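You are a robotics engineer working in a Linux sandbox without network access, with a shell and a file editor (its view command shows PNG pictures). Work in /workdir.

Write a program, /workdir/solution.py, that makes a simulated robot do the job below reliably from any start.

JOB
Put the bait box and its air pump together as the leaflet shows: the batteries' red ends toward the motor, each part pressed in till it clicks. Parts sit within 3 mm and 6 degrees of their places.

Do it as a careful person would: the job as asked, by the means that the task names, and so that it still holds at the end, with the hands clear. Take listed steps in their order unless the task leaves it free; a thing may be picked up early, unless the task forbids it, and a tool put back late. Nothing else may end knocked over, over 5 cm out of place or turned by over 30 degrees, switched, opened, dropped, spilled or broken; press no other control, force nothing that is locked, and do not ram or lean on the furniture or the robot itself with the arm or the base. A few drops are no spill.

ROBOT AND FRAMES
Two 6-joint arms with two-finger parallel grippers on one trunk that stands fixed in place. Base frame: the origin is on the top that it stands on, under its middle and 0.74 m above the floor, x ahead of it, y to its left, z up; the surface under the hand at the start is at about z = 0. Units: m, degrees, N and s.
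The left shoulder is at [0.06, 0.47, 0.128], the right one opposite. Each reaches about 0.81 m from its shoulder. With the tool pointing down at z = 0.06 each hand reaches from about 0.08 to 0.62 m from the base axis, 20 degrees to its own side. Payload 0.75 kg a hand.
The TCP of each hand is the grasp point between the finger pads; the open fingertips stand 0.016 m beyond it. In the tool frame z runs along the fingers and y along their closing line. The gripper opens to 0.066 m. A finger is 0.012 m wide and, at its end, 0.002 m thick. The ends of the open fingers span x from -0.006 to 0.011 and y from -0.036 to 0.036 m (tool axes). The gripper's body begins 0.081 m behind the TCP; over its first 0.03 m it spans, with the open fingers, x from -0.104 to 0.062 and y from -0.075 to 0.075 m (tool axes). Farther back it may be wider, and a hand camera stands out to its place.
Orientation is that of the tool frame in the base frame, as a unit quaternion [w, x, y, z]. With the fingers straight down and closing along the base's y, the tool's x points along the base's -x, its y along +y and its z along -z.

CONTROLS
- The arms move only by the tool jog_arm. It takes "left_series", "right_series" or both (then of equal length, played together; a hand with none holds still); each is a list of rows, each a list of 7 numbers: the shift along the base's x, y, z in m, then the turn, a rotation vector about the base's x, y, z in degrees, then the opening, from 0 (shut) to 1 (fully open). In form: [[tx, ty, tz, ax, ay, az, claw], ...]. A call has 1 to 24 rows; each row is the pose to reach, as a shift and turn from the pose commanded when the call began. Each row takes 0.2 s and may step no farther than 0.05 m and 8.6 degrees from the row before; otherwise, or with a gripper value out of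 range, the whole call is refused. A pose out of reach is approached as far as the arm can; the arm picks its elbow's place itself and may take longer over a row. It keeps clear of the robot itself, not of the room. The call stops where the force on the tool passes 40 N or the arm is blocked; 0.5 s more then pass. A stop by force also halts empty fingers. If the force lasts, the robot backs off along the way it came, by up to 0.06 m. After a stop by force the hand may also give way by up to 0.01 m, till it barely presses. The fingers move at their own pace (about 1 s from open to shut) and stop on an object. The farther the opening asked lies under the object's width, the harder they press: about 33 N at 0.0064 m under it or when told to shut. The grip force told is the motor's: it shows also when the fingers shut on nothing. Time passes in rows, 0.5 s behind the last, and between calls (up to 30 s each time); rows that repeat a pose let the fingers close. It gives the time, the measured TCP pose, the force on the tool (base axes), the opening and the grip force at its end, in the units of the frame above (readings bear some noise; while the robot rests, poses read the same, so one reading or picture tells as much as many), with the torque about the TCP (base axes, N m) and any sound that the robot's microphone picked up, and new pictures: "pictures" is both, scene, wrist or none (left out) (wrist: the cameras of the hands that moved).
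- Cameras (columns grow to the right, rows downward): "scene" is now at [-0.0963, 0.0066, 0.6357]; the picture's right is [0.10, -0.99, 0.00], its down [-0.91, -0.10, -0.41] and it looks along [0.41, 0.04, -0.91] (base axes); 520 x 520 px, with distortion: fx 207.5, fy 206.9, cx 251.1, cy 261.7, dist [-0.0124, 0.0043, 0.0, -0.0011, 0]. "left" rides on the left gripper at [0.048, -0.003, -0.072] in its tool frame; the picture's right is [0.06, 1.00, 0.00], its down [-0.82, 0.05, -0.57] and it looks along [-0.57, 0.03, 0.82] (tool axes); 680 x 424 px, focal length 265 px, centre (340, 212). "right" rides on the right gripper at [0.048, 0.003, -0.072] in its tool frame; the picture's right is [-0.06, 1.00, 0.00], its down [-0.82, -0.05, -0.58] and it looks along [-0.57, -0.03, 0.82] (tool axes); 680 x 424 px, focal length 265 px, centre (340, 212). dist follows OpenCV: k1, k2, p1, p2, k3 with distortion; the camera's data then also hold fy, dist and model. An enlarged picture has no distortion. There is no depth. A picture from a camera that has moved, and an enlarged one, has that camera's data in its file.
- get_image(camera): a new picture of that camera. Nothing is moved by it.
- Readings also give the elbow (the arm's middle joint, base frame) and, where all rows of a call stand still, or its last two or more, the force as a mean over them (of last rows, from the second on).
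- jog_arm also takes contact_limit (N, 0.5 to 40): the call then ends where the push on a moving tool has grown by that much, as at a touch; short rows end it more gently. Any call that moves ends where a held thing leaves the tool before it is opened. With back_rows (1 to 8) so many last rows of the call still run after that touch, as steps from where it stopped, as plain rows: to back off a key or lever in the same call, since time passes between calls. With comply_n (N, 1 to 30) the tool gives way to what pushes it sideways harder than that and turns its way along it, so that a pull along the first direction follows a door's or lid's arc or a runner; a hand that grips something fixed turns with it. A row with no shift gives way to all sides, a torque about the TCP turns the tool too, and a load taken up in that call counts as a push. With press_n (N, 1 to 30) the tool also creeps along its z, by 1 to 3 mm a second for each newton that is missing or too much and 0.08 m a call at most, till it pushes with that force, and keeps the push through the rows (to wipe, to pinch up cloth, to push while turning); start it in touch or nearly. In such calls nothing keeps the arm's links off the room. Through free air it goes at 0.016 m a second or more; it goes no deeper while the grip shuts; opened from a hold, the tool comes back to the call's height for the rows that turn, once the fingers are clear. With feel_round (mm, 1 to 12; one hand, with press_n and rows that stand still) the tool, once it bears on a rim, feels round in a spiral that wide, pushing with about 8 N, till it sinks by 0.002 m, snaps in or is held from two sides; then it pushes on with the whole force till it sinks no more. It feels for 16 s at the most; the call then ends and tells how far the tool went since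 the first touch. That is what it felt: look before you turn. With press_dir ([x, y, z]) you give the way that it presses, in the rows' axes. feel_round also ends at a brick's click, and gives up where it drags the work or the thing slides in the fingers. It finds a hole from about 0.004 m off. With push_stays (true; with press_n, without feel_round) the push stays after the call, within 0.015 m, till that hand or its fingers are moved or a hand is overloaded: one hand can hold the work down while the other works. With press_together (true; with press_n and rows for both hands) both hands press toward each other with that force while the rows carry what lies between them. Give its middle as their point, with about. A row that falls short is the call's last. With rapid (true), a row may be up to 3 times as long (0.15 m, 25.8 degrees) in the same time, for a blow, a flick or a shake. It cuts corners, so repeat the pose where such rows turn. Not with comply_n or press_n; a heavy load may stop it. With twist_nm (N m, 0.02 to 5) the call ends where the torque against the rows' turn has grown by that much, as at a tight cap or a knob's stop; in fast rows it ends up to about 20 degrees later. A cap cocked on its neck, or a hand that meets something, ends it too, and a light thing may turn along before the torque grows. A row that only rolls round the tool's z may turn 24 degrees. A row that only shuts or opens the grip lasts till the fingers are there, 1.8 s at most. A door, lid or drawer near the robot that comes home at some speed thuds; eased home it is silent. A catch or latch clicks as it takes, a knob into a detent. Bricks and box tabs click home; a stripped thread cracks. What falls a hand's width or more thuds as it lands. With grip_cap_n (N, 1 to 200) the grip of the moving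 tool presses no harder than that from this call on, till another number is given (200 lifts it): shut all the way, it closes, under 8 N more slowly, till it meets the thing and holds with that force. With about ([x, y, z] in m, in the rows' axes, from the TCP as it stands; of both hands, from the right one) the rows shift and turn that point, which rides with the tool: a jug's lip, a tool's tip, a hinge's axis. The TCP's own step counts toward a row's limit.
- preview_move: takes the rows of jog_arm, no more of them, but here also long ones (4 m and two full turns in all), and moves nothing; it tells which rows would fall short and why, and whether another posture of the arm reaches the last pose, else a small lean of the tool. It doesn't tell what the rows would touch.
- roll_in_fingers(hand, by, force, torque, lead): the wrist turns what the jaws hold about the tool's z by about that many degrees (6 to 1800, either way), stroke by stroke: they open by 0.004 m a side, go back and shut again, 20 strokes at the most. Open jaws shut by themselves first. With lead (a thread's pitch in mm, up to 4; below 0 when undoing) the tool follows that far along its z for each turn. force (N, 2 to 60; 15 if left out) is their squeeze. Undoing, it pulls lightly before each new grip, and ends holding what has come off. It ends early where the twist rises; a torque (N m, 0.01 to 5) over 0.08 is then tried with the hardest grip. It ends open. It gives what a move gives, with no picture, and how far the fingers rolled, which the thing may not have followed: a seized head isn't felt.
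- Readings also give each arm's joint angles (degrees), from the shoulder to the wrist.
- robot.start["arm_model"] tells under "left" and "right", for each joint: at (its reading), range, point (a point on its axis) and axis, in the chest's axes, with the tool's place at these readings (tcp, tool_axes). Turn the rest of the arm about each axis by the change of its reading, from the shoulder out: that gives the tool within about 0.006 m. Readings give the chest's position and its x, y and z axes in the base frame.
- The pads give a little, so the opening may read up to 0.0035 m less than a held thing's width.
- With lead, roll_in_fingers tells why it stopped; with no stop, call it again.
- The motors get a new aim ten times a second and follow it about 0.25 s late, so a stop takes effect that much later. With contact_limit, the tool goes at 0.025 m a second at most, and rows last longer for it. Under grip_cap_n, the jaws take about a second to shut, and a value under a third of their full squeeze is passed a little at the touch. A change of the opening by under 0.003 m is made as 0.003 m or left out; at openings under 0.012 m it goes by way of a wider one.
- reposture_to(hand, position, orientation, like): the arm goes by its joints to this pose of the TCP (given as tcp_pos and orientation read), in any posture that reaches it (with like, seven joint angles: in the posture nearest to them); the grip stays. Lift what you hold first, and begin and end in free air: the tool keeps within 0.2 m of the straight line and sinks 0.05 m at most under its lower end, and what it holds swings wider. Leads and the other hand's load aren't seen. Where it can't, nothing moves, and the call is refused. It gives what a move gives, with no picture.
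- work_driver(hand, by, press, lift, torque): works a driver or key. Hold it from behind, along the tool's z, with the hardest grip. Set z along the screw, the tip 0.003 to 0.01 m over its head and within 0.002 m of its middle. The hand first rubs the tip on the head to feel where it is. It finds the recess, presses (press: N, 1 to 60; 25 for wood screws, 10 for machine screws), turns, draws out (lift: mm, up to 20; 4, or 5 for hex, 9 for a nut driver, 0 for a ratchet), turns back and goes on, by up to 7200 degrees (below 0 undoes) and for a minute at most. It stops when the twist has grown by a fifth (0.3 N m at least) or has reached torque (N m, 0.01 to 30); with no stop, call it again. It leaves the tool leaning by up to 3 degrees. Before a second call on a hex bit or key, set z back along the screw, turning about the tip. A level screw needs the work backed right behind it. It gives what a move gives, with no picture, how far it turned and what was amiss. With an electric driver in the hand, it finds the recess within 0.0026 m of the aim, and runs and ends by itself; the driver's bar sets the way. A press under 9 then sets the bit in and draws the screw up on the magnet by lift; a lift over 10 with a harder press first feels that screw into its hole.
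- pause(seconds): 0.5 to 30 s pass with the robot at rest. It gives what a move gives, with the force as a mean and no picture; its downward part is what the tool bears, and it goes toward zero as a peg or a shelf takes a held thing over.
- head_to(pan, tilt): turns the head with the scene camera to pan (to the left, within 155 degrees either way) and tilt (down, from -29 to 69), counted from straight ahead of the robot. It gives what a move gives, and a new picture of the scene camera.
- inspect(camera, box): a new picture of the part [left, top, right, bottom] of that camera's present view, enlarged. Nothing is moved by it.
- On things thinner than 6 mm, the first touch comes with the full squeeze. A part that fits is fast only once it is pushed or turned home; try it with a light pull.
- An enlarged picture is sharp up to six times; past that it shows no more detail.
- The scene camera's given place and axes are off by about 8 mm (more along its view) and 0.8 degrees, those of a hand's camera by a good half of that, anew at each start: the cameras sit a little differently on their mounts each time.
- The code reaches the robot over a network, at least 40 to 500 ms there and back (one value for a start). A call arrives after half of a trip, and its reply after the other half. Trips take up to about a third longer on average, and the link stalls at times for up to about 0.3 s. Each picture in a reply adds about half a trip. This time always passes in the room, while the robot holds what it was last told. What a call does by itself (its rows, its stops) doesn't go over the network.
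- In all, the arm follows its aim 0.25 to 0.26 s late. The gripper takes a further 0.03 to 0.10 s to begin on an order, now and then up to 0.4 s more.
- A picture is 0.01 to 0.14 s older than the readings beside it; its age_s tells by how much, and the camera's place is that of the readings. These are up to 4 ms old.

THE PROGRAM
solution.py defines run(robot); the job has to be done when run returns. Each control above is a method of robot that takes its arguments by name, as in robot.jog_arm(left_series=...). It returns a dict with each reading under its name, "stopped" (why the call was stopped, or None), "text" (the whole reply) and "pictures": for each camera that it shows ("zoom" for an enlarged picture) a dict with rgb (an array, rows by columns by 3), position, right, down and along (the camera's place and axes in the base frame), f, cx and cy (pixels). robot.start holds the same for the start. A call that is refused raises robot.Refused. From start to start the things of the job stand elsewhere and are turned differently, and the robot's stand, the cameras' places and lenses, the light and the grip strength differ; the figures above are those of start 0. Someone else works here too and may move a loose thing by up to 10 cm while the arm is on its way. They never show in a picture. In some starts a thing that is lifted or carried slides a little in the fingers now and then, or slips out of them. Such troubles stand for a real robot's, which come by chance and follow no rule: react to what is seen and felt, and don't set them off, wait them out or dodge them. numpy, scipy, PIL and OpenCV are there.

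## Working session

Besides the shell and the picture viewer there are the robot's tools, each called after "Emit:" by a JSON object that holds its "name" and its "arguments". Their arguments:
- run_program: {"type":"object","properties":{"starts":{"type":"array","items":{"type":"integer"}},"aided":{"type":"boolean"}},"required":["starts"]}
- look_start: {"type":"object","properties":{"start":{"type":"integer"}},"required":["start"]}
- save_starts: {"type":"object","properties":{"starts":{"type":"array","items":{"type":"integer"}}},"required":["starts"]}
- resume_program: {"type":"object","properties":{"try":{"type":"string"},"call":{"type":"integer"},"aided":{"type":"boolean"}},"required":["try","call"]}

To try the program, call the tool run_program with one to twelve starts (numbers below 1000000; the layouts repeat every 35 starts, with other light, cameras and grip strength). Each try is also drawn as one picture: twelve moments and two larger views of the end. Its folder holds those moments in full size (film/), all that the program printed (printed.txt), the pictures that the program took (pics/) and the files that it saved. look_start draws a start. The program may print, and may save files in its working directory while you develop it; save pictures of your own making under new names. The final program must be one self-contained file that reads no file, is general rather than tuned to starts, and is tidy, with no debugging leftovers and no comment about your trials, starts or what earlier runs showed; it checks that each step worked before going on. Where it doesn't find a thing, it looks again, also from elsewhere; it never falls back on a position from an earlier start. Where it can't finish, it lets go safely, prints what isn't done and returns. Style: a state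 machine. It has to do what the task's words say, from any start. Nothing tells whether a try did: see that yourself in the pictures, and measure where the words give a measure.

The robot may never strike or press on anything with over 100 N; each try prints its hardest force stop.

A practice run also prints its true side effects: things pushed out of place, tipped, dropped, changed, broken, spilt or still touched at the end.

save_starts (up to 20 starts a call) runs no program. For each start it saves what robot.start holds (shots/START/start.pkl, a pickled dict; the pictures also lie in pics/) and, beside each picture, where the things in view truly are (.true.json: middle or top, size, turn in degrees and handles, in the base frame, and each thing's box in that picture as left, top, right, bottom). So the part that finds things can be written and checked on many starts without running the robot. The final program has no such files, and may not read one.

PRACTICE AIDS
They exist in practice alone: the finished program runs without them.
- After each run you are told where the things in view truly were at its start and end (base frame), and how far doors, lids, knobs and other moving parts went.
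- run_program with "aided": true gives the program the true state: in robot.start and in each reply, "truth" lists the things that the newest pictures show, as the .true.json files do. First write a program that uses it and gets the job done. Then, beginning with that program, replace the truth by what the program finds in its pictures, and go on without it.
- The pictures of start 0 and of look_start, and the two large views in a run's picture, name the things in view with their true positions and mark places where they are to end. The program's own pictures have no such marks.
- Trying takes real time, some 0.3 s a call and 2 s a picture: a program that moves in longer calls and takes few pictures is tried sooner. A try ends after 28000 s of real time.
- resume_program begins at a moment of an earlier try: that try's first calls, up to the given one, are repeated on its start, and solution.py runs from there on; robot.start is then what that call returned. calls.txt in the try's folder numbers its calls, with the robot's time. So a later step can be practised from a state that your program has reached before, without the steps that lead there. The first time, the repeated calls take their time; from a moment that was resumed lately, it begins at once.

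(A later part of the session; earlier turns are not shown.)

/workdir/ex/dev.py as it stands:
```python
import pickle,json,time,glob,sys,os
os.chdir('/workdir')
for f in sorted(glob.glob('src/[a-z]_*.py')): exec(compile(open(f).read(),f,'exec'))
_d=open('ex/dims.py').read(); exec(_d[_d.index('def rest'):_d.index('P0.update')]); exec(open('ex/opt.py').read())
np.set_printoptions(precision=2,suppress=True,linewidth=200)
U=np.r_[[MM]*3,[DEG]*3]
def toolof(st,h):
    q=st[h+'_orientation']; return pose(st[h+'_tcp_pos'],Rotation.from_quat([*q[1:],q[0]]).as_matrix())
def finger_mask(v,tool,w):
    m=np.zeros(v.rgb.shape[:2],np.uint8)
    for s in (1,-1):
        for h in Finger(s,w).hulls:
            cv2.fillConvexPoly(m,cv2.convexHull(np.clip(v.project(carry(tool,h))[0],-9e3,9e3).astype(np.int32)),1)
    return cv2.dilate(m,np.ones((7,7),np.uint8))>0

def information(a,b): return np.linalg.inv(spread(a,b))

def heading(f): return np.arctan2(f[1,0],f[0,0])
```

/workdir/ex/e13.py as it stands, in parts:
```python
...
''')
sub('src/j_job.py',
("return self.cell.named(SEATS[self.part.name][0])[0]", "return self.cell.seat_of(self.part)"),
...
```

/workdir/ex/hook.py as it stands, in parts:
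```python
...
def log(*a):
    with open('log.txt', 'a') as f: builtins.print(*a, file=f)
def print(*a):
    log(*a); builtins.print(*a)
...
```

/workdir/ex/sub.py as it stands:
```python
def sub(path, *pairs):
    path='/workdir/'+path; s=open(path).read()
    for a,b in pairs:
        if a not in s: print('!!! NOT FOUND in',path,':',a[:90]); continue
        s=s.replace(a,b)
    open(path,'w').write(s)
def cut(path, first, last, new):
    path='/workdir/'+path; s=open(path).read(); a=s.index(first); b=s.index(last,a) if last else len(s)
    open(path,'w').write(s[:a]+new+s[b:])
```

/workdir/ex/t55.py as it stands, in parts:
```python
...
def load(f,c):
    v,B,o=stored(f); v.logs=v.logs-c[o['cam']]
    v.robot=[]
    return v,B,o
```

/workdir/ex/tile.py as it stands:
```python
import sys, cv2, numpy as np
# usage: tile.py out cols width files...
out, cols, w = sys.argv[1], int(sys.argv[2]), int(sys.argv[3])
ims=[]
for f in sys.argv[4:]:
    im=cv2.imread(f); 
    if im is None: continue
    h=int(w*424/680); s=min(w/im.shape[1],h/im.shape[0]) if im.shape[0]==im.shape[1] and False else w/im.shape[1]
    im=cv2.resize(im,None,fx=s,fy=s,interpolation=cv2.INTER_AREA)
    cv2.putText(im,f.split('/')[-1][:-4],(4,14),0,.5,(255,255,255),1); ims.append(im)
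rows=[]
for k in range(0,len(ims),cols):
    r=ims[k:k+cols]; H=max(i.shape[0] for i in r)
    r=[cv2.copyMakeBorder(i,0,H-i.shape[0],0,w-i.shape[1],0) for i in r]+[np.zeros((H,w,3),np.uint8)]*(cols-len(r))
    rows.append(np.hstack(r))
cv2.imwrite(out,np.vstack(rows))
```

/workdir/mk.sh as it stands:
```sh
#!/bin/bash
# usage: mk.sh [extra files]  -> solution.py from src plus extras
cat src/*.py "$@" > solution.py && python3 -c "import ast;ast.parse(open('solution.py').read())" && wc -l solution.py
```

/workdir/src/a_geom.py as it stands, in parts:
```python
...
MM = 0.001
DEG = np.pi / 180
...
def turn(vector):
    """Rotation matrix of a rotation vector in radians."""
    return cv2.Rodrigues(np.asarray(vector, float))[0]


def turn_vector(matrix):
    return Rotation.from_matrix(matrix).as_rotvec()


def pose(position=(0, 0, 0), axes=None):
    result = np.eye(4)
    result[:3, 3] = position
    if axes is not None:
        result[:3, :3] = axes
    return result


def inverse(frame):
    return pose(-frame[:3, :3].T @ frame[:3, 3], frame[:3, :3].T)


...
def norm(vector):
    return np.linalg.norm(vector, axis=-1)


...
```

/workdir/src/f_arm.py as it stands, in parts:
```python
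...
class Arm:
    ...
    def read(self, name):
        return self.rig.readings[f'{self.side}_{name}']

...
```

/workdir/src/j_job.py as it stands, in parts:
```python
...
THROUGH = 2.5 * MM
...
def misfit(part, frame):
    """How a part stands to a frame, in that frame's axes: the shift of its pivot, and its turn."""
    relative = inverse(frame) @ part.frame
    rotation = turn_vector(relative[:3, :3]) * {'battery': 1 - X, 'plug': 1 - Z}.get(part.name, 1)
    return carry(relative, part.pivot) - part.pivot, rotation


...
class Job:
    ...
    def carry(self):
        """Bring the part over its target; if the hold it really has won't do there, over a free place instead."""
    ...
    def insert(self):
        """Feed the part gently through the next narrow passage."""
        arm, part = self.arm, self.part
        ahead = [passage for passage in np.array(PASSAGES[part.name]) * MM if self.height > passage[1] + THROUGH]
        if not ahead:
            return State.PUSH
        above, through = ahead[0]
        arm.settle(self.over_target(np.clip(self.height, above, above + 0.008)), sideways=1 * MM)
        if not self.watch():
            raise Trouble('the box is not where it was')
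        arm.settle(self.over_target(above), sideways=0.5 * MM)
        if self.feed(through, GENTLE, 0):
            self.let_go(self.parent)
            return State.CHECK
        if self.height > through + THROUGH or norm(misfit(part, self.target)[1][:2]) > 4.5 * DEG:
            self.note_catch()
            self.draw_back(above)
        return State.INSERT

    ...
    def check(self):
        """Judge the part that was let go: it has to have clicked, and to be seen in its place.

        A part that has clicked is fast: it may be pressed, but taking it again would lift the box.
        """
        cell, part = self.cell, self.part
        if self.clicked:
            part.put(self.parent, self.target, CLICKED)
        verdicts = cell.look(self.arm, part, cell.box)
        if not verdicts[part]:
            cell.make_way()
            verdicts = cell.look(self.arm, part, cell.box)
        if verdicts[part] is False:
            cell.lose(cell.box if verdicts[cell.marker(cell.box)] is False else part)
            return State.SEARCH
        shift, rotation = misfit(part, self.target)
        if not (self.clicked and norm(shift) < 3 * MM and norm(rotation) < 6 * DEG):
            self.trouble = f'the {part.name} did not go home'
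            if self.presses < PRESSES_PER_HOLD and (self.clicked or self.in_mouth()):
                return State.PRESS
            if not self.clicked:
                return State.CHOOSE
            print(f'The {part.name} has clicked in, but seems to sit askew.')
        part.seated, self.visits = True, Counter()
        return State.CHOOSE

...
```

```bash
cd /workdir && grep -n -E "^== |look|misfit|refit" runs/030_start156/log.txt | awk '/== TAKE pipe/{c++} c==1' | head -48 | cut -c1-250
```

```text
472:== TAKE pipe right call 539 t 593 
474:  look 150 scene: pipe 0.96/354 d3.6,0.2 x2
475:  look 151 right: pipe 0.95/164 d0.4,0.1 x0
476:  look 152 scene: pipe 0.95/332 d2.9,0.2 x1
477:  look 153 right: pipe 1.00/148 d0.4,0.1 x0
480:  look 154 scene: pipe 0.90/253 d4.9,1.7 x0
481:  look 155 right: pipe 1.00/86 d1.2,0.9 x1
482:== CARRY pipe right call 557 t 612 
483:  look 156 scene: box 0.84/176 d2.5,0.1 x1; lid 0.96/648 d1.4,0.0 x0; pump 1.00/177 d1.0,0.1 x4; cove 0.90/315 d1.8,0.2 x0; pipe 0.90/238 d2.3,0.8 x0
484:  look 157 right: lid 1.00/64 d0.4,0.1 x0; pump 1.00/44 d0.1,0.0 x0; cove 0.97/240 d0.5,0.6 x1; pipe 1.00/58 d1.5,0.3 x0
485:  misfit [-2.   0.3 93.2] [ 0.5 -0.1 -0.3] in hand [-0.1  3.4  1.4 -2.3 -0.3  0.5] w 0.0129
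486:== INSERT pipe right call 561 t 616 
488:  look 158 scene: box 0.89/187 d2.6,0.0 x0; lid 0.95/647 d1.2,0.0 x0; pump 0.96/167 d1.0,0.1 x3; cove 0.89/313 d2.0,0.2 x0; pipe 0.90/252 d0.7,0.1 x2
489:  look 159 right: lid 1.00/72 d0.3,0.0 x0; pump 1.00/60 d0.1,0.0 x0; cove 1.00/324 d0.7,0.4 x2; pipe 1.00/62 d0.4,0.1 x0
490:  misfit [ 1.1 -0.6 82. ] [-0.3 -0.2  0.3] in hand [-0.1  3.6  1.3 -2.2 -0.3  0.4] w 0.0129
502:  look 160 scene: box 0.94/199 d2.1,0.1 x0; lid 0.96/661 d0.7,0.0 x0; pump 1.00/158 d0.9,0.1 x3; cove 0.92/329 d2.2,0.1 x0; AGAIN; pipe 0.83/243 d0.3,0.1 x0
503:  look 161 right: lid 1.00/80 d0.2,0.0 x0; pump 1.00/100 d0.4,0.0 x0; cove 0.95/308 d0.1,0.3 x0; pipe 1.00/65 d1.2,0.1 x0
504:  misfit [ 1.4  1.4 54.3] [-4.6 -0.3  0.4] in hand [-0.1  2.3  3.2  2.6 -0.3  0.2] w 0.0129
505:== INSERT pipe right call 583 t 639 dodge [-0.08 -0.27  0.02]
507:  look 162 scene: box 0.92/196 d2.5,0.0 x0; lid 0.95/649 d1.2,0.0 x0; pump 0.96/172 d1.0,0.1 x3; cove 0.88/312 d2.4,0.1 x0; AGAIN; pipe 0.88/247 d1.5,0.5 x0
508:  look 163 right: lid 1.00/56 d0.1,0.0 x0; pump 0.71/48 d0.1,0.0 x0; cove 0.98/164 d0.4,0.0 x0; pipe 0.93/51 d2.2,0.2 x0
509:  misfit [-0.1 -1.9 83.5] [ 5.9 -0.3  0.4] in hand [-0.   4.5  2.5 -3.5 -0.1  0.2] w 0.0129
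522:  look 164 scene: box 0.88/183 d2.3,0.0 x0; lid 0.96/662 d0.9,0.0 x0; pump 0.96/152 d0.8,0.2 x4; cove 0.92/323 d2.1,0.1 x0; AGAIN; pipe 0.87/249 d5.5,1.9 x0
523:  look 165 right: lid 1.00/68 d0.3,0.0 x0; pump 0.96/96 d0.3,0.1 x0; cove 0.96/212 d0.3,0.1 x0; pipe 1.00/68 d1.9,0.1 x0
524:  misfit [ 3.7  7.2 58.6] [-4.1  0.4 -1.4] in hand [-0.1  4.1  1.7  1.2 -0.3  0.3] w 0.0129
525:== INSERT pipe right call 607 t 659 dodge [-0.08 -0.27  0.02]
527:  look 166 scene: NO-box 0.11/51 d24.2,0.3 x44; NO-lid 0.02/10 d3.0,0.0 x0; NO-pump 0.02/2 d0.1,0.0 x0; NO-cove 0.01/2 d0.1,0.0 x0; NO-pipe 0.58/142 d0.6,0.1 x0
528:  look 167 right: NO-lid 0.00/0 d0.0,0.0 x0; NO-pump 0.00/0 d0.0,0.0 x0; NO-cove 0.08/24 d1.1,0.1 x1; NO-pipe 0.00/0 d0.0,0.0 x0
529:  refit pipe True [-35.   11.1  27.9   4.9  16.4  -0.5]
530:  look 168 scene: pipe 0.73/203 d1.9,1.8 x0
531:  look 169 scene: NO-pipe 0.56/28 d10.6,1.2 x8; NO-box 0.22/73 d7.8,3.2 x3; NO-lid 0.30/200 d11.3,8.4 x8; NO-pump 0.02/2 d0.6,0.1 x0; NO-cove 0.03/8 d10.2,2.1 x2; pipe 0.71/205 d2.4,0.3 x0
532:  look 170 right: NO-pump 0.00/0 d0.0,0.0 x0; NO-cove 0.10/27 d3.9,2.1 x0
533:  misfit [ 1.2  0.8 29.7] [-16.9  -0.1  -0.7] in hand [-0.6  4.3 -2.7 18.2 -0.   1. ] w 0.0129
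535:== RECOVER pipe right call 617 t 668 
536:== CARRY pipe right call 618 t 674 
537:  look 171 scene: NO-box 0.29/144 d33.4,1.1 x17; NO-lid 0.24/164 d20.1,8.3 x7; NO-pump 0.01/3 d1.8,1.2 x0; NO-cove 0.26/79 d38.6,3.2 x19
538:  look 172 right: 
539:  refit pipe True [-6.4  1.8 -0.4  0.1  0.8 -0.2]
540:  look 173 scene: pipe 0.74/181 d0.7,0.4 x0
541:  look 174 scene: NO-box 0.32/118 d32.6,5.1 x13; NO-lid 0.25/170 d17.1,8.2 x4; NO-pump 0.00/0 d21.5,0.1 x4; AGAIN; NO-cove 0.46/148 d9.2,0.0 x0; pipe 0.86/174 d2.9,0.2 x0
542:  look 175 right: 
543:  misfit [-17.2  41.6  95.9] [-0.8 -0.3  8.7] in hand [-0.9 10.1 -2.6 19.1  0.2  1.3] w 0.0129
544:== SEARCH pipe right call 624 t 676 
546:  look 176 right: 
547:  look 177 scene: plug 1.00/176 d1.2,0.0 x0
548:  look 178 scene: 
549:  look 179 scene: 
551:  look 180 scene: lid 0.99/500 d3.1,0.1 x0
```

```bash
cd /workdir && sed -n 490,527p runs/030_start156/log.txt | cut -c1-200 | grep -v look; python3 ex/tile.py v/a.png 3 520 runs/030_start156/o{158,160,162,164,166,167}.jpg
```

```text
  misfit [ 1.1 -0.6 82. ] [-0.3 -0.2  0.3] in hand [-0.1  3.6  1.3 -2.2 -0.3  0.4] w 0.0129
  settle 5 [-0.4 -0.6  7.  -0.1  0.4  0.3] -> [ 0.2  0.2 -1.2 -0.1  0.1 -0.2]
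    push 0.0 [ 0.3  0.6 14.3 -0.1  0.1  0.4] [11.4, 12.0, 4.4] 0.0129
    push 0.6 [ 0.2  0.9 11.8 -0.1  0.2  0.2] [11.5, 11.7, 5.6] 0.0129
    push 0.0 [ 0.4  0.4 11.3 -0.1  0.   0.2] [8.1, 9.4, 3.2] 0.0129
    push 2.0 [ 0.3  0.1  8.8 -0.1  0.   0.3] [11.0, 11.5, 4.7] 0.0129
    push 1.4 [-0.8 -1.1  6.8 -0.1  0.2  0.3] [10.8, 11.6, 5.7] 0.0129
    push 1.3 [-0.7 -1.5  6.1 -0.1  0.   0.1] [5.0, 5.4, 4.1] 0.0129
    push 3.2 [-0.1 -1.4  2.3 -0.1 -0.1  0.2] [3.3, 3.0, 5.4] 0.0129
    push 0.7 [-0.1 -0.9  1.3 -0.2 -0.1  0.2] [1.6, 1.7, 4.9] 0.0129
    push 2.1 [ 0.1 -0.9 -2.2 -0.2 -0.1  0.3] [2.3, 1.7, 5.2] 0.0129
    push None [ 0.1 -1.  -2.5 -0.2 -0.1  0.3] [1.5, 0.9, 3.6] 0.0129
  misfit [ 1.4  1.4 54.3] [-4.6 -0.3  0.4] in hand [-0.1  2.3  3.2  2.6 -0.3  0.2] w 0.0129
== INSERT pipe right call 583 t 639 dodge [-0.08 -0.27  0.02]
  settle 4 [ 1.1 -3.   1.7  1.2  4.5  0.4] -> [ 0.6  0.1  0.6 -0.1  0.2  0.3]
  misfit [-0.1 -1.9 83.5] [ 5.9 -0.3  0.4] in hand [-0.   4.5  2.5 -3.5 -0.1  0.2] w 0.0129
  settle 5 [-1.4  0.9  9.4 -2.  -5.5  0.4] -> [ 0.1  0.3 -1.2  0.1  0.3 -0. ]
    push 0.0 [ 1.2 -0.3 15.  -0.3 -0.1 -0. ] [10.3, 10.9, 5.4] 0.0129
    push 1.8 [-0.1  0.1 12.6 -0.   0.2  0.2] [11.2, 9.8, 4.1] 0.0129
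    push 1.2 [-0.3  0.1 10.1 -0.1  0.1 -0. ] [11.7, 11.2, 4.9] 0.0129
    push 0.4 [-0.2  0.2  8.  -0.1  0.1  0. ] [12.2, 11.2, 5.7] 0.0129
    push 0.3 [ 0.2 -0.8  5.3  0.1 -0.3 -0. ] [12.2, 10.8, 3.8] 0.0129
    push 0 [-0.3 -0.9  4.8 -0.  -0.2 -0. ] [1.1, 2.1, 5.1] 0.0129
    push 2.0 [ 0.8 -0.7  3.5  0.1 -0.3 -0. ] [6.8, 5.9, 10.0] 0.0129
    push 3.1 [ 2.8 -2.6  1.9  0.1 -0.3 -0.6] [9.4, 6.4, 10.5] 0.0129
    push 3.7 [ 3.9 -3.3  1.  -0.  -0.6 -0.7] [9.2, 7.1, 11.7] 0.0129
    push 5.1 [ 4.7 -4.1 -0.1 -0.  -0.6 -1. ] [10.4, 6.9, 12.1] 0.0129
    push None [ 6.  -5.7 -1.   0.  -0.8 -1.4] [9.3, 8.2, 10.5] 0.0129
  misfit [ 3.7  7.2 58.6] [-4.1  0.4 -1.4] in hand [-0.1  4.1  1.7  1.2 -0.3  0.3] w 0.0129
== INSERT pipe right call 607 t 659 dodge [-0.08 -0.27  0.02]
  settle 6 [ 6.4 -6.  34.   1.6  3.8 -1.5] -> [ 0.1 -0.9 -1.1  0.1 -0.1 -0. ]
```

View /workdir/v/a.png

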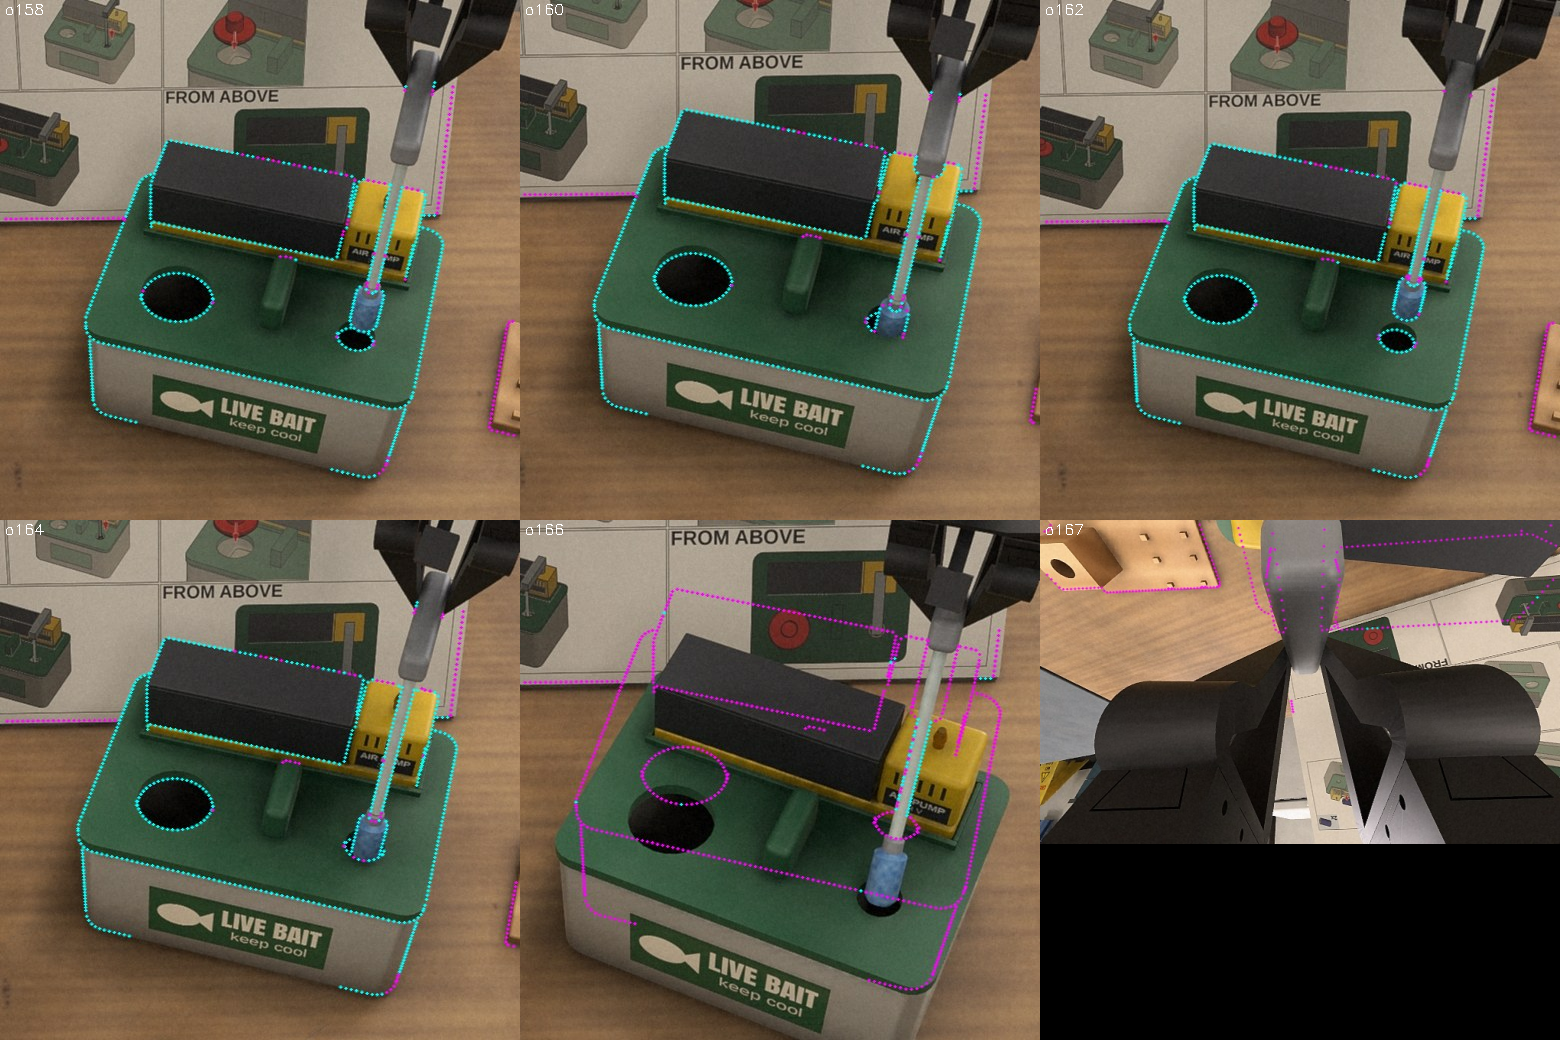

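```bash
cd /workdir && cat > ex/pipeerr.py <<'E'
import sys; exec(open('/workdir/ex/dev.py').read())
def show(f):
    d=pickle.load(open(f,'rb')); T={t['name']:t for t in d['truth'] or []}; B=dict(d['things'])
    if 'air pipe' not in T or 'bait box lid' not in T or 'pipe' not in B: return
    t,l=T['air pipe'],T['bait box lid']
    L=pose(np.array(l['centre'])-[0,0,.019],turn(l['yaw']*DEG*Z))
    true=carry(inverse(L),np.array(t['centre'])); rel=inverse(B['lid'])@B['pipe']; bel=carry(rel,np.array([0,.033,.07]))
    print(f[-8:-4],d['cam'],'true',true/MM,'tilt',t['tilt'],'yaw',t['yaw']-l['yaw'],'| err',(bel-true)/MM,'rot',turn_vector(rel[:3,:3])/DEG, {k:v for k,v in t.items() if k not in ('name','centre','box','tilt','yaw')} if f[-7:-4]=='156' else '')
for n in range(int(sys.argv[2]),int(sys.argv[3])): show('runs/%s/o%03d.pkl'%(sys.argv[1],n))
E
python3 ex/pipeerr.py 030_start156 150 168
```

```text
o150 scene true [282.75  73.9   -1.  ] tilt 3 yaw -1.0 | err [ 0.2  -0.78  0.  ] rot [-2.33 -0.02 -0.91] 
o151 right true [282.75  73.9   -1.  ] tilt 3 yaw -1.0 | err [ 0.21 -0.78  0.  ] rot [-2.32 -0.05 -0.92] 
o152 scene true [282.75  73.9   -1.  ] tilt 3 yaw -1.0 | err [ 0.22 -0.75  0.08] rot [-2.3  -0.09 -0.85] 
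o153 right true [282.75  73.9   -1.  ] tilt 3 yaw -1.0 | err [ 0.24 -0.74  0.03] rot [-2.31 -0.08 -0.86] 
o154 scene true [281.29  78.68  78.  ] tilt 3 yaw -1.0 | err [ 1.05  0.99 -0.43] rot [-0.94 -0.26 -0.45] 
o155 right true [281.29  78.68  78.  ] tilt 3 yaw -1.0 | err [ 1.22  0.58 -0.42] rot [-0.24 -0.53 -0.97] 
o156 scene true [ 58.31   4.23 111.  ] tilt 2 yaw 0.0 | err [ 0.48  2.55 -1.51] rot [ 0.74 -0.34 -0.22] {'size': [0.016, 0.081, 0.14], 'foot_top_z': [0.117, 0.26]}
o157 right true [ 58.31   4.23 111.  ] tilt 2 yaw 0.0 | err [ 0.48  1.9  -0.7 ] rot [ 0.56 -0.33 -0.2 ] 
o158 scene true [ 62.06   2.24 100.  ] tilt 3 yaw 1.0 | err [ 0.3   2.15 -0.81] rot [-0.23 -0.43  0.3 ] 
o159 right true [ 62.06   2.24 100.  ] tilt 3 yaw 1.0 | err [ 0.26  1.89 -0.61] rot [-0.31 -0.43  0.35] 
o160 scene true [62.43  4.45 73.  ] tilt 2 yaw 1.0 | err [ 0.46 -4.21  1.3 ] rot [-4.56 -0.54  0.43] 
o161 right true [62.43  4.45 73.  ] tilt 2 yaw 1.0 | err [ 0.46 -3.55  0.54] rot [-4.6  -0.53  0.43] 
o162 scene true [ 61.26   8.27 101.  ] tilt 2 yaw 1.0 | err [ 0.05  3.27 -3.57] rot [ 6.17 -0.54  0.38] 
o163 right true [ 61.26   8.27 101.  ] tilt 2 yaw 1.0 | err [ 0.    2.17 -2.18] rot [ 5.93 -0.55  0.44] 
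o164 scene true [63.76  6.94 79.  ] tilt 7 yaw -1.0 | err [-0.12  1.68 -2.75] rot [-4.03  0.19 -1.48] 
o165 right true [63.76  6.94 79.  ] tilt 7 yaw -1.0 | err [-0.19  0.39 -1.48] rot [-4.03  0.18 -1.43] 
o166 scene true [52.69 28.98 63.  ] tilt 30 yaw 8.0 | err [  9.13 -23.84 -22.95] rot [ 0.13 -0.09  0.03] 
o167 right true [52.69 28.98 63.  ] tilt 30 yaw 8.0 | err [  9.13 -23.84 -22.95] rot [ 0.13 -0.09  0.03] 
```

```bash
cd /workdir && python3 - <<'E'
import glob,re,numpy as np
from collections import defaultdict
R=defaultdict(list)
for f in sorted(glob.glob('runs/02[3-9]*/log.txt')+glob.glob('runs/03*/log.txt')):
    L=open(f).read().split('\n'); part=None; fed=False; st=None
    for i,l in enumerate(L):
        if l.startswith('=='): st=l.split()[1]; part=(l.split()+['',''])[2]; fed=False
        if l.startswith('    push') : fed=True; last=l
        if l.startswith('  misfit') and fed and st=='INSERT':
            v=[float(x) for x in re.findall(r'-?\d+\.\d*',l)[:6]]
            d=[float(x) for x in re.findall(r'-?\d+\.\d*',last.split('[')[1])[:3]]
            R[part].append((np.hypot(v[0],v[1]),np.hypot(v[3],v[4]),v[2],np.hypot(d[0],d[1]),f[5:-8]))
for p,r in R.items():
    a=np.array([x[:4] for x in r]); print(p,len(a),'lat pct',np.percentile(a[:,0],[50,90,99]).round(1),'defl',np.percentile(a[:,3],[50,90,99]).round(1))
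    for x in sorted(r,reverse=True)[:6]: print('   lat %.1f tilt %.1f h %.1f defl %.1f %s'%x)
E
```

```text
lid 81 lat pct [0.7 1.1 2. ] defl [0.6 1.4 2. ]
   lat 3.9 tilt 0.1 h 1.5 defl 1.1 025_start108
   lat 1.5 tilt 0.3 h 0.5 defl 0.5 025_start107
   lat 1.4 tilt 0.2 h 0.2 defl 0.8 029_start142
   lat 1.4 tilt 0.4 h 4.1 defl 1.9 030_start156
   lat 1.3 tilt 0.5 h 1.6 defl 1.4 025_start109
   lat 1.3 tilt 0.4 h 1.3 defl 1.9 024_start88
pump 77 lat pct [0.4 0.6 1.1] defl [0.6 1.3 2.1]
   lat 1.1 tilt 0.2 h 1.3 defl 1.1 024_start86
   lat 1.0 tilt 1.0 h 0.5 defl 0.7 023_start81
   lat 0.9 tilt 0.5 h 2.9 defl 0.8 031_start149
   lat 0.7 tilt 0.1 h 1.5 defl 0.2 025_start111
   lat 0.7 tilt 0.7 h 1.4 defl 0.8 026_start116
   lat 0.7 tilt 0.4 h 1.2 defl 0.5 025_start112
battery 164 lat pct [ 0.9  2.2 19.5] defl [1.  2.2 4.2]
   lat 23.1 tilt 0.7 h 23.2 defl 0.8 025_start108
   lat 20.9 tilt 0.0 h 21.8 defl 0.5 025_start108
   lat 18.7 tilt 2.2 h 22.8 defl 4.6 025_start108
   lat 4.5 tilt 0.9 h 21.0 defl 3.8 025_start108
   lat 4.0 tilt 2.4 h 11.0 defl 4.6 029_start144
   lat 3.7 tilt 1.3 h 23.0 defl 4.0 025_start108
cover 185 lat pct [0.9 2.  2.8] defl [0.9 1.7 2.4]
   lat 4.4 tilt 0.7 h 19.7 defl 4.4 029_start126
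   lat 2.8 tilt 5.2 h 14.4 defl 1.7 031_start160
   lat 2.7 tilt 0.4 h 21.7 defl 2.4 024_start83
   lat 2.4 tilt 0.6 h 18.4 defl 1.9 026_start116
   lat 2.4 tilt 4.2 h 14.3 defl 1.1 023_start71
   lat 2.4 tilt 0.7 h 34.0 defl 2.2 029_start127
pipe 172 lat pct [0.8 2.  4.5] defl [0.9 1.9 5. ]
   lat 8.1 tilt 4.1 h 58.6 defl 8.3 030_start156
   lat 5.2 tilt 0.5 h 57.9 defl 4.6 030_start156
   lat 4.2 tilt 2.5 h 58.2 defl 1.6 026_start121
   lat 3.8 tilt 3.6 h 62.5 defl 1.6 024_start86
   lat 3.2 tilt 0.2 h 56.6 defl 2.7 030_start156
   lat 3.0 tilt 1.9 h 61.1 defl 5.9 030_start156
plug 78 lat pct [0.5 0.9 1.4] defl [0.5 1.1 1.5]
   lat 1.4 tilt 1.8 h 3.0 defl 0.4 029_start145
   lat 1.4 tilt 0.1 h 8.6 defl 1.3 031_start160
   lat 1.2 tilt 2.6 h 2.2 defl 0.5 026_start121
   lat 1.2 tilt 1.0 h 2.2 defl 0.5 025_start112
   lat 1.1 tilt 1.6 h 6.3 defl 1.1 023_start79
   lat 1.1 tilt 0.7 h 2.1 defl 0.4 025_start110
```

```bash
cd /workdir && python3 - <<'E'
import sys; sys.path.insert(0,'ex')
from sub import sub
sub('src/j_job.py', ("        if self.height > through + THROUGH or norm(misfit(part, self.target)[1][:2]) > 4.5 * DEG:\n",
 "        shift, rotation = misfit(part, self.target)\n        if shift[2] > through + THROUGH or norm(shift[:2]) > 4 * MM or norm(rotation[:2]) > 4.5 * DEG:\n"))
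E
./mk.sh && python3 ex/lint.py; awk 'length>120' solution.py; cp -r src src_bak_032; cat src/a_geom.py src/h_find.py
```

```text
2133 solution.py
unused arg outline hollow
unused arg hit eye
unused def survey
unused def choose
unused def set_down
unused def insert
unused def check
unused def press
unused def recover
unused constants []
"""Assemble the aerated bait box in the leaflet's order: lid, pump, batteries, cover, air pipe, hatch plug.

The parts are found by fitting their outlines to the pictures. One filter keeps their poses together with the errors of
the arms and the cameras, so that every picture corrects all of them. The class Job at the end is the state machine.
"""
import itertools
from collections import Counter
from contextlib import suppress
from dataclasses import dataclass, field, replace
from enum import Enum

import cv2
import numpy as np
from scipy.linalg import block_diag
from scipy.spatial.transform import Rotation

MM = 0.001
DEG = np.pi / 180
X, Y, Z = np.eye(3)


# ---------------------------------------------------------------- rigid motions

def turn(vector):
    """Rotation matrix of a rotation vector in radians."""
    return cv2.Rodrigues(np.asarray(vector, float))[0]


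def turn_vector(matrix):
    return Rotation.from_matrix(matrix).as_rotvec()


def pose(position=(0, 0, 0), axes=None):
    result = np.eye(4)
    result[:3, 3] = position
    if axes is not None:
        result[:3, :3] = axes
    return result


def inverse(frame):
    return pose(-frame[:3, :3].T @ frame[:3, 3], frame[:3, :3].T)


def carry(frame, points):
    """The points as a frame carries them, or as each of many frames does."""
    moved = np.asarray(points, float) @ np.swapaxes(frame[..., :3, :3], -1, -2)
    return moved + (frame[:3, 3] if frame.ndim == 2 else frame[..., None, :3, 3])


def shifted(frame, shift):
    return pose(frame[:3, 3] + shift, frame[:3, :3])


def nudged(frame, step):
    """The frame shifted by step[:3] and turned about its own origin by step[3:]."""
    return pose(frame[:3, 3] + step[:3], turn(step[3:]) @ frame[:3, :3])


def difference(frame, origin):
    """The step that nudges origin onto frame."""
    return np.r_[frame[:3, 3] - origin[:3, 3], turn_vector(frame[:3, :3] @ origin[:3, :3].T)]


def line(first, last, shift, angle):
    """Frames from after the first up to the last, no farther apart than a shift and an angle."""
    step = difference(last, first)
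    count = int(max(norm(step[:3]) / shift, norm(step[3:]) / angle)) + 1
    return [nudged(first, step * (k + 1) / count) for k in range(count)]


def turned(frames, yaws=range(0, 360, 15)):
    """Each of the frames turned about the vertical by each of the angles, in degrees."""
    return [pose(axes=turn(yaw * DEG * Z)) @ frame for frame in frames for yaw in yaws]


def norm(vector):
    return np.linalg.norm(vector, axis=-1)


def unit(vector):
    return vector / np.maximum(norm(vector), 1e-12)[..., None]


def spread(shift, rotation):
    """Covariance of a pose from its standard deviations along and about the axes."""
    return np.diag(np.r_[np.broadcast_to(shift, 3), np.broadcast_to(rotation, 3)] ** 2.0)



# ---------------------------------------------------------------- finding things by colour and shape

# The room is full of pale and dark patches, so things of these colours have to show more clearly than vivid ones.
LEVELS, LEAST_OUTLINE = {PALE: (0.6, 1.2, 1.8), DARK: (1.2,)}, {PALE: 0.23, DARK: 0.18}
ROUGHLY = spread((6 * MM, 6 * MM, 8 * MM), (1 * DEG, 1 * DEG, 8 * DEG))


def bulk(body):
    return max(body.solids, key=lambda solid: solid.half.prod())


class Search:
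    """Looks for a group of bodies in a view by sliding drawings of it over the patches of its main colour.

    The bodies are given in the frame of the first; the rests are the poses it may have, but for its place on the table.
    """

    def __init__(self, view, bodies, rests, others):
        self.view, self.bodies, self.rests, self.others = view, bodies, rests, others
        self.main = bulk(bodies[0])
        self.height = carry(rests[0], self.main.frame[:3, 3])[2]
        self.stride = int(np.clip(np.median(self.main.half) * view.focal / max(view.eye[2], 0.15) / 14, 2, 6))
        self.pixels = view.grid(self.stride)
        self.logs = view.logs[self.pixels[..., 1], self.pixels[..., 0]]
        self.free = self.unexplained()

    def unexplained(self):
        """Where in the picture no known thing could hide the bodies or be taken for them."""
        view, key = self.view, self.main.colour
        rays = view.rays(self.pixels)
        depth, colour = cast([*self.others, *view.robot], view.eye, rays)
        above = view.eye[2] + np.minimum(depth, 9) * rays[..., 2] > self.height + self.main.half.min()
        taken = np.isin(colour, [key, ROBOT] if key in VIVID else [PALE, DARK, ROBOT]) | (above & (colour != NOTHING))
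        taken = cv2.dilate(np.uint8(taken), None, iterations=1 if key in VIVID else 12 // self.stride)
        return view.over_table(self.pixels, self.height * (key in VIVID)) & (taken == 0)

    def maps(self, level):
        """For each telling colour of the bodies: 1 where it shows, -1 where it doesn't, 0 where that is unknown."""
        levels = {solid.colour: 0 for body in self.bodies for solid in body.solids if solid.colour in VIVID}
        levels[self.main.colour] = level
        return {colour: np.float32(np.sign(tint(self.logs, colour) - least) * self.free)
                for colour, least in levels.items()}

    def patches(self, shown):
        """The middles and the bounds of the largest patches."""
        closed = cv2.morphologyEx(np.uint8(shown > 0), cv2.MORPH_CLOSE, None)
        stats, middles = (table[1:] for table in cv2.connectedComponentsWithStats(closed)[2:])
        depths = self.view.project(self.view.at_height(middles * self.stride, self.height))[1]
        areas = stats[:, 4] * (self.stride * depths / self.view.focal) ** 2
        return [(middles[k] * self.stride, (stats[k, :2], stats[k, :2] + stats[k, 2:4])) for k in np.argsort(-areas)[:4]
                if areas[k] > 0.8 * np.sort(self.main.half)[1:].prod() and stats[k, 4] > 20]

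    def slide(self, frame, pixel, maps, bounds):
        """Draw the bodies at a pixel and slide the drawing over a patch; gives the best score and its pixel."""
        bodies = [body.at(self.placed(frame, pixel) @ body.frame) for body in self.bodies]
        outline = self.view.project(np.vstack([body.corners() for body in bodies]))[0] / self.stride
        first, last = np.floor(outline.min(0)).astype(int) - 4, np.ceil(outline.max(0)).astype(int) + 5
        if (last - first).max() > 250:
            return -1, pixel
        drawn = cast(bodies, self.view.eye, self.view.rays(self.view.grid(self.stride, first, last)))[1]
        ring = cv2.dilate(np.uint8(drawn == self.main.colour), None, iterations=3) & (drawn == NOTHING)
        corner, end = bounds[0] - (last - first), bounds[1] + (last - first)

        def overlap(image, drawing):
            part = cv2.warpAffine(np.float32(image), np.c_[np.eye(2), -corner], tuple(map(int, end - corner)))
            return cv2.matchTemplate(part, np.float32(drawing), cv2.TM_CCORR)

        def mean(total, drawing):
            return total / np.maximum(overlap(self.free, drawing), drawing.sum() / 2 + 1)

        within = sum(overlap(shown, drawn == colour) for colour, shown in maps.items())
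        scores = (mean(within, np.isin(drawn, list(maps))) - mean(overlap(maps[self.main.colour], ring), ring)) / 2
        _, score, _, place = cv2.minMaxLoc(scores)
        return score, pixel + (corner + place - first) * self.stride

    def placed(self, frame, pixel):
        centre = carry(frame, self.main.frame[:3, 3])
        return shifted(frame, self.view.at_height(pixel, centre[2]) - centre)

    def sightings(self):
        """The likeliest poses with their scores, best first."""
        result = []
        for maps in map(self.maps, LEVELS.get(self.main.colour, (0,))):
            for middle, bounds in self.patches(maps[self.main.colour]):
                trials = [(0, middle, rest) for rest in self.rests]
                for count in (12, 6, 4):
                    trials = [(*self.slide(rest, pixel, maps, bounds), rest) for _, pixel, rest in trials]
                    trials = sorted(trials, key=lambda trial: -trial[0])[:count]
                result += [(score, self.placed(rest, pixel)) for score, pixel, rest in trials]
        return sorted(result, key=lambda sighting: -sighting[0])[:16]

    def best(self, share=0.7):
        """The resting pose whose outline fits best, or None if too small a share of it fits."""
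        best, merit, ranked = None, 0, self.sightings()
        least = LEAST_OUTLINE.get(self.main.colour, 0.08)
        for score, frame in ranked:
            if score > max(0.65 * share, ranked[0][0] - 0.15):
                first, *riders = [body.at(frame @ body.frame) for body in self.bodies]
                result = fit([first], frame, np.linalg.inv(ROUGHLY), [self.view], self.others + riders)
                if result.share > share and result.length > least and result.share + score > merit:
                    pixel = self.view.project(carry(result.frame, self.main.frame[:3, 3]))[0]
                    best = self.placed(pose(axes=turn(difference(result.frame, frame)[5] * Z)) @ frame, pixel)
                    merit = result.share + score
        return best


def likeliest(score, frames, shift, rotation):
    """The frame that scores best, found by scattering ever finer trials round the best ones so far."""
    random = np.random.default_rng(0)
    for width in (1, 0.7, 0.5, 0.35, 0.25, 0.1):
        frames = np.repeat(frames[np.argsort(-score(frames))[:40]], 50, axis=0)
        frames[1:, :3, 3] += width * shift * random.normal(size=(1999, 3))
        turns = Rotation.from_rotvec(width * rotation * random.normal(size=(1999, 3)))
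        frames[1:, :3, :3] = turns.as_matrix() @ frames[1:, :3, :3]
    return frames[score(frames).argmax()]


def probe(view, image, points, beyond=0.0):
    """The values of an image of the view's size where these points lie."""
    pixels = view.project(points)[0]
    columns, rows = np.moveaxis(np.clip(np.rint(pixels), 0, view.size - 1).astype(int), -1, 0)
    return np.where(view.shows(pixels), image[rows, columns], beyond)


def find_leaflet(view):
    """The leaflet is where a line along its lower rim is pale, and a line just outside it is wood."""
    board = SHAPES['leaflet'][0]
    rim = [(x, -1) for x in np.linspace(-1, 1, 21)] + [(x, z) for x in (-1, 1) for z in np.linspace(-0.9, -0.4, 6)]
    inner, outer = (carry(board.frame, [(x, -1, z) for x, z in rim] * (board.half + margin * (1 - Y)))
                    for margin in (-5 * MM, 7 * MM))
    pale, wood = (cv2.GaussianBlur(soft(2 * tint(view.logs, colour)), (0, 0), 1) for colour in (PALE, WOOD))

    def score(frames):
        return (probe(view, pale - wood, carry(frames, inner)) + probe(view, wood, carry(frames, outer))).mean(-1)

    grid = itertools.product(np.arange(0.35, 0.7, 0.008), np.arange(-0.2, 0.2, 0.015), range(-114, -65, 3))
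    frames = np.array([pose((x, y, 0), turn(yaw * DEG * Z)) for x, y, yaw in grid])
    return likeliest(score, frames, 8 * MM * (1 - Z), 2 * DEG * Z)


def blue_rays(view):
    """For each of the largest blue patches: the points along its ray where the pipe's stone might be."""
    blue = (tint(view.logs, BLUE) > 0) & view.over_table(view.grid(1))
    stats, middles = (table[1:] for table in cv2.connectedComponentsWithStats(np.uint8(blue))[2:])
    heights = np.arange(0.005, 0.17, 0.002)[:, None]
    return [view.at_height(middles[k], heights) for k in np.argsort(-stats[:, 4])[:3] if stats[k, 4] > 60]


def near_pale(view, depth, others):
    """An image that is one on pale pixels and fades beside them; one half where other things could be the cause."""
    colours = cast([*others, *view.robot], view.eye, view.rays(view.grid(4)))[1]
    unknown = cv2.dilate(np.uint8(np.isin(colours, [PALE, DARK, WOOD, ROBOT])), None, iterations=2)
    unknown = (cv2.resize(unknown, view.rgb.shape[1::-1]) > 0) | ~view.over_table(view.grid(1))
    gaps = cv2.distanceTransform(np.uint8((tint(view.logs, PALE) < 0.3) | unknown), cv2.DIST_L2, 3)
    return np.where(unknown, 0.5, np.exp(-gaps * depth / view.focal / 0.012))


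def find_fallen_pipe(views, ray, others):
    """The pipe in any attitude: its stone is where the ray looks blue in the second view, the rest on pale pixels."""
    blue = probe(views[1], cv2.GaussianBlur(soft(2 * tint(views[1].logs, BLUE)), (0, 0), 4), ray)
    if blue.max() < 0.3:
        return None
    stone = ray[blue.argmax()]
    images = [near_pale(view, view.project(stone)[1], others) for view in views]
    spine = np.array([*((0, 0, z) for z in range(25, 120, 15)), *((0, y, 121) for y in range(0, 70, 8)), (0, 66, 105)])

    def score(frames):
        points = carry(frames, spine * MM)
        seen = sum(probe(view, image, points, 0.5) for view, image in zip(views, images))
        return (seen + 100 * np.minimum(points[..., 2], 0)).mean(-1) - (norm(frames[:, :3, 3] - stone) / 0.03) ** 2

    frames = np.array([pose(stone, axes) for axes in Rotation.random(20000, 0).as_matrix()])
    middle = likeliest(score, frames, 3 * MM, 6 * DEG) @ pose((0, 0.02, 0.088))
    mount = pose((0, -0.02, -0.1))
    prior = np.linalg.inv(spread(4 * MM, 5 * DEG))
    result = fit([Body('pipe', SHAPES['pipe'], middle @ mount)], middle, prior, views, others)
    return result.frame @ mount if result.share > 0.72 and result.length > 0.3 else None
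```

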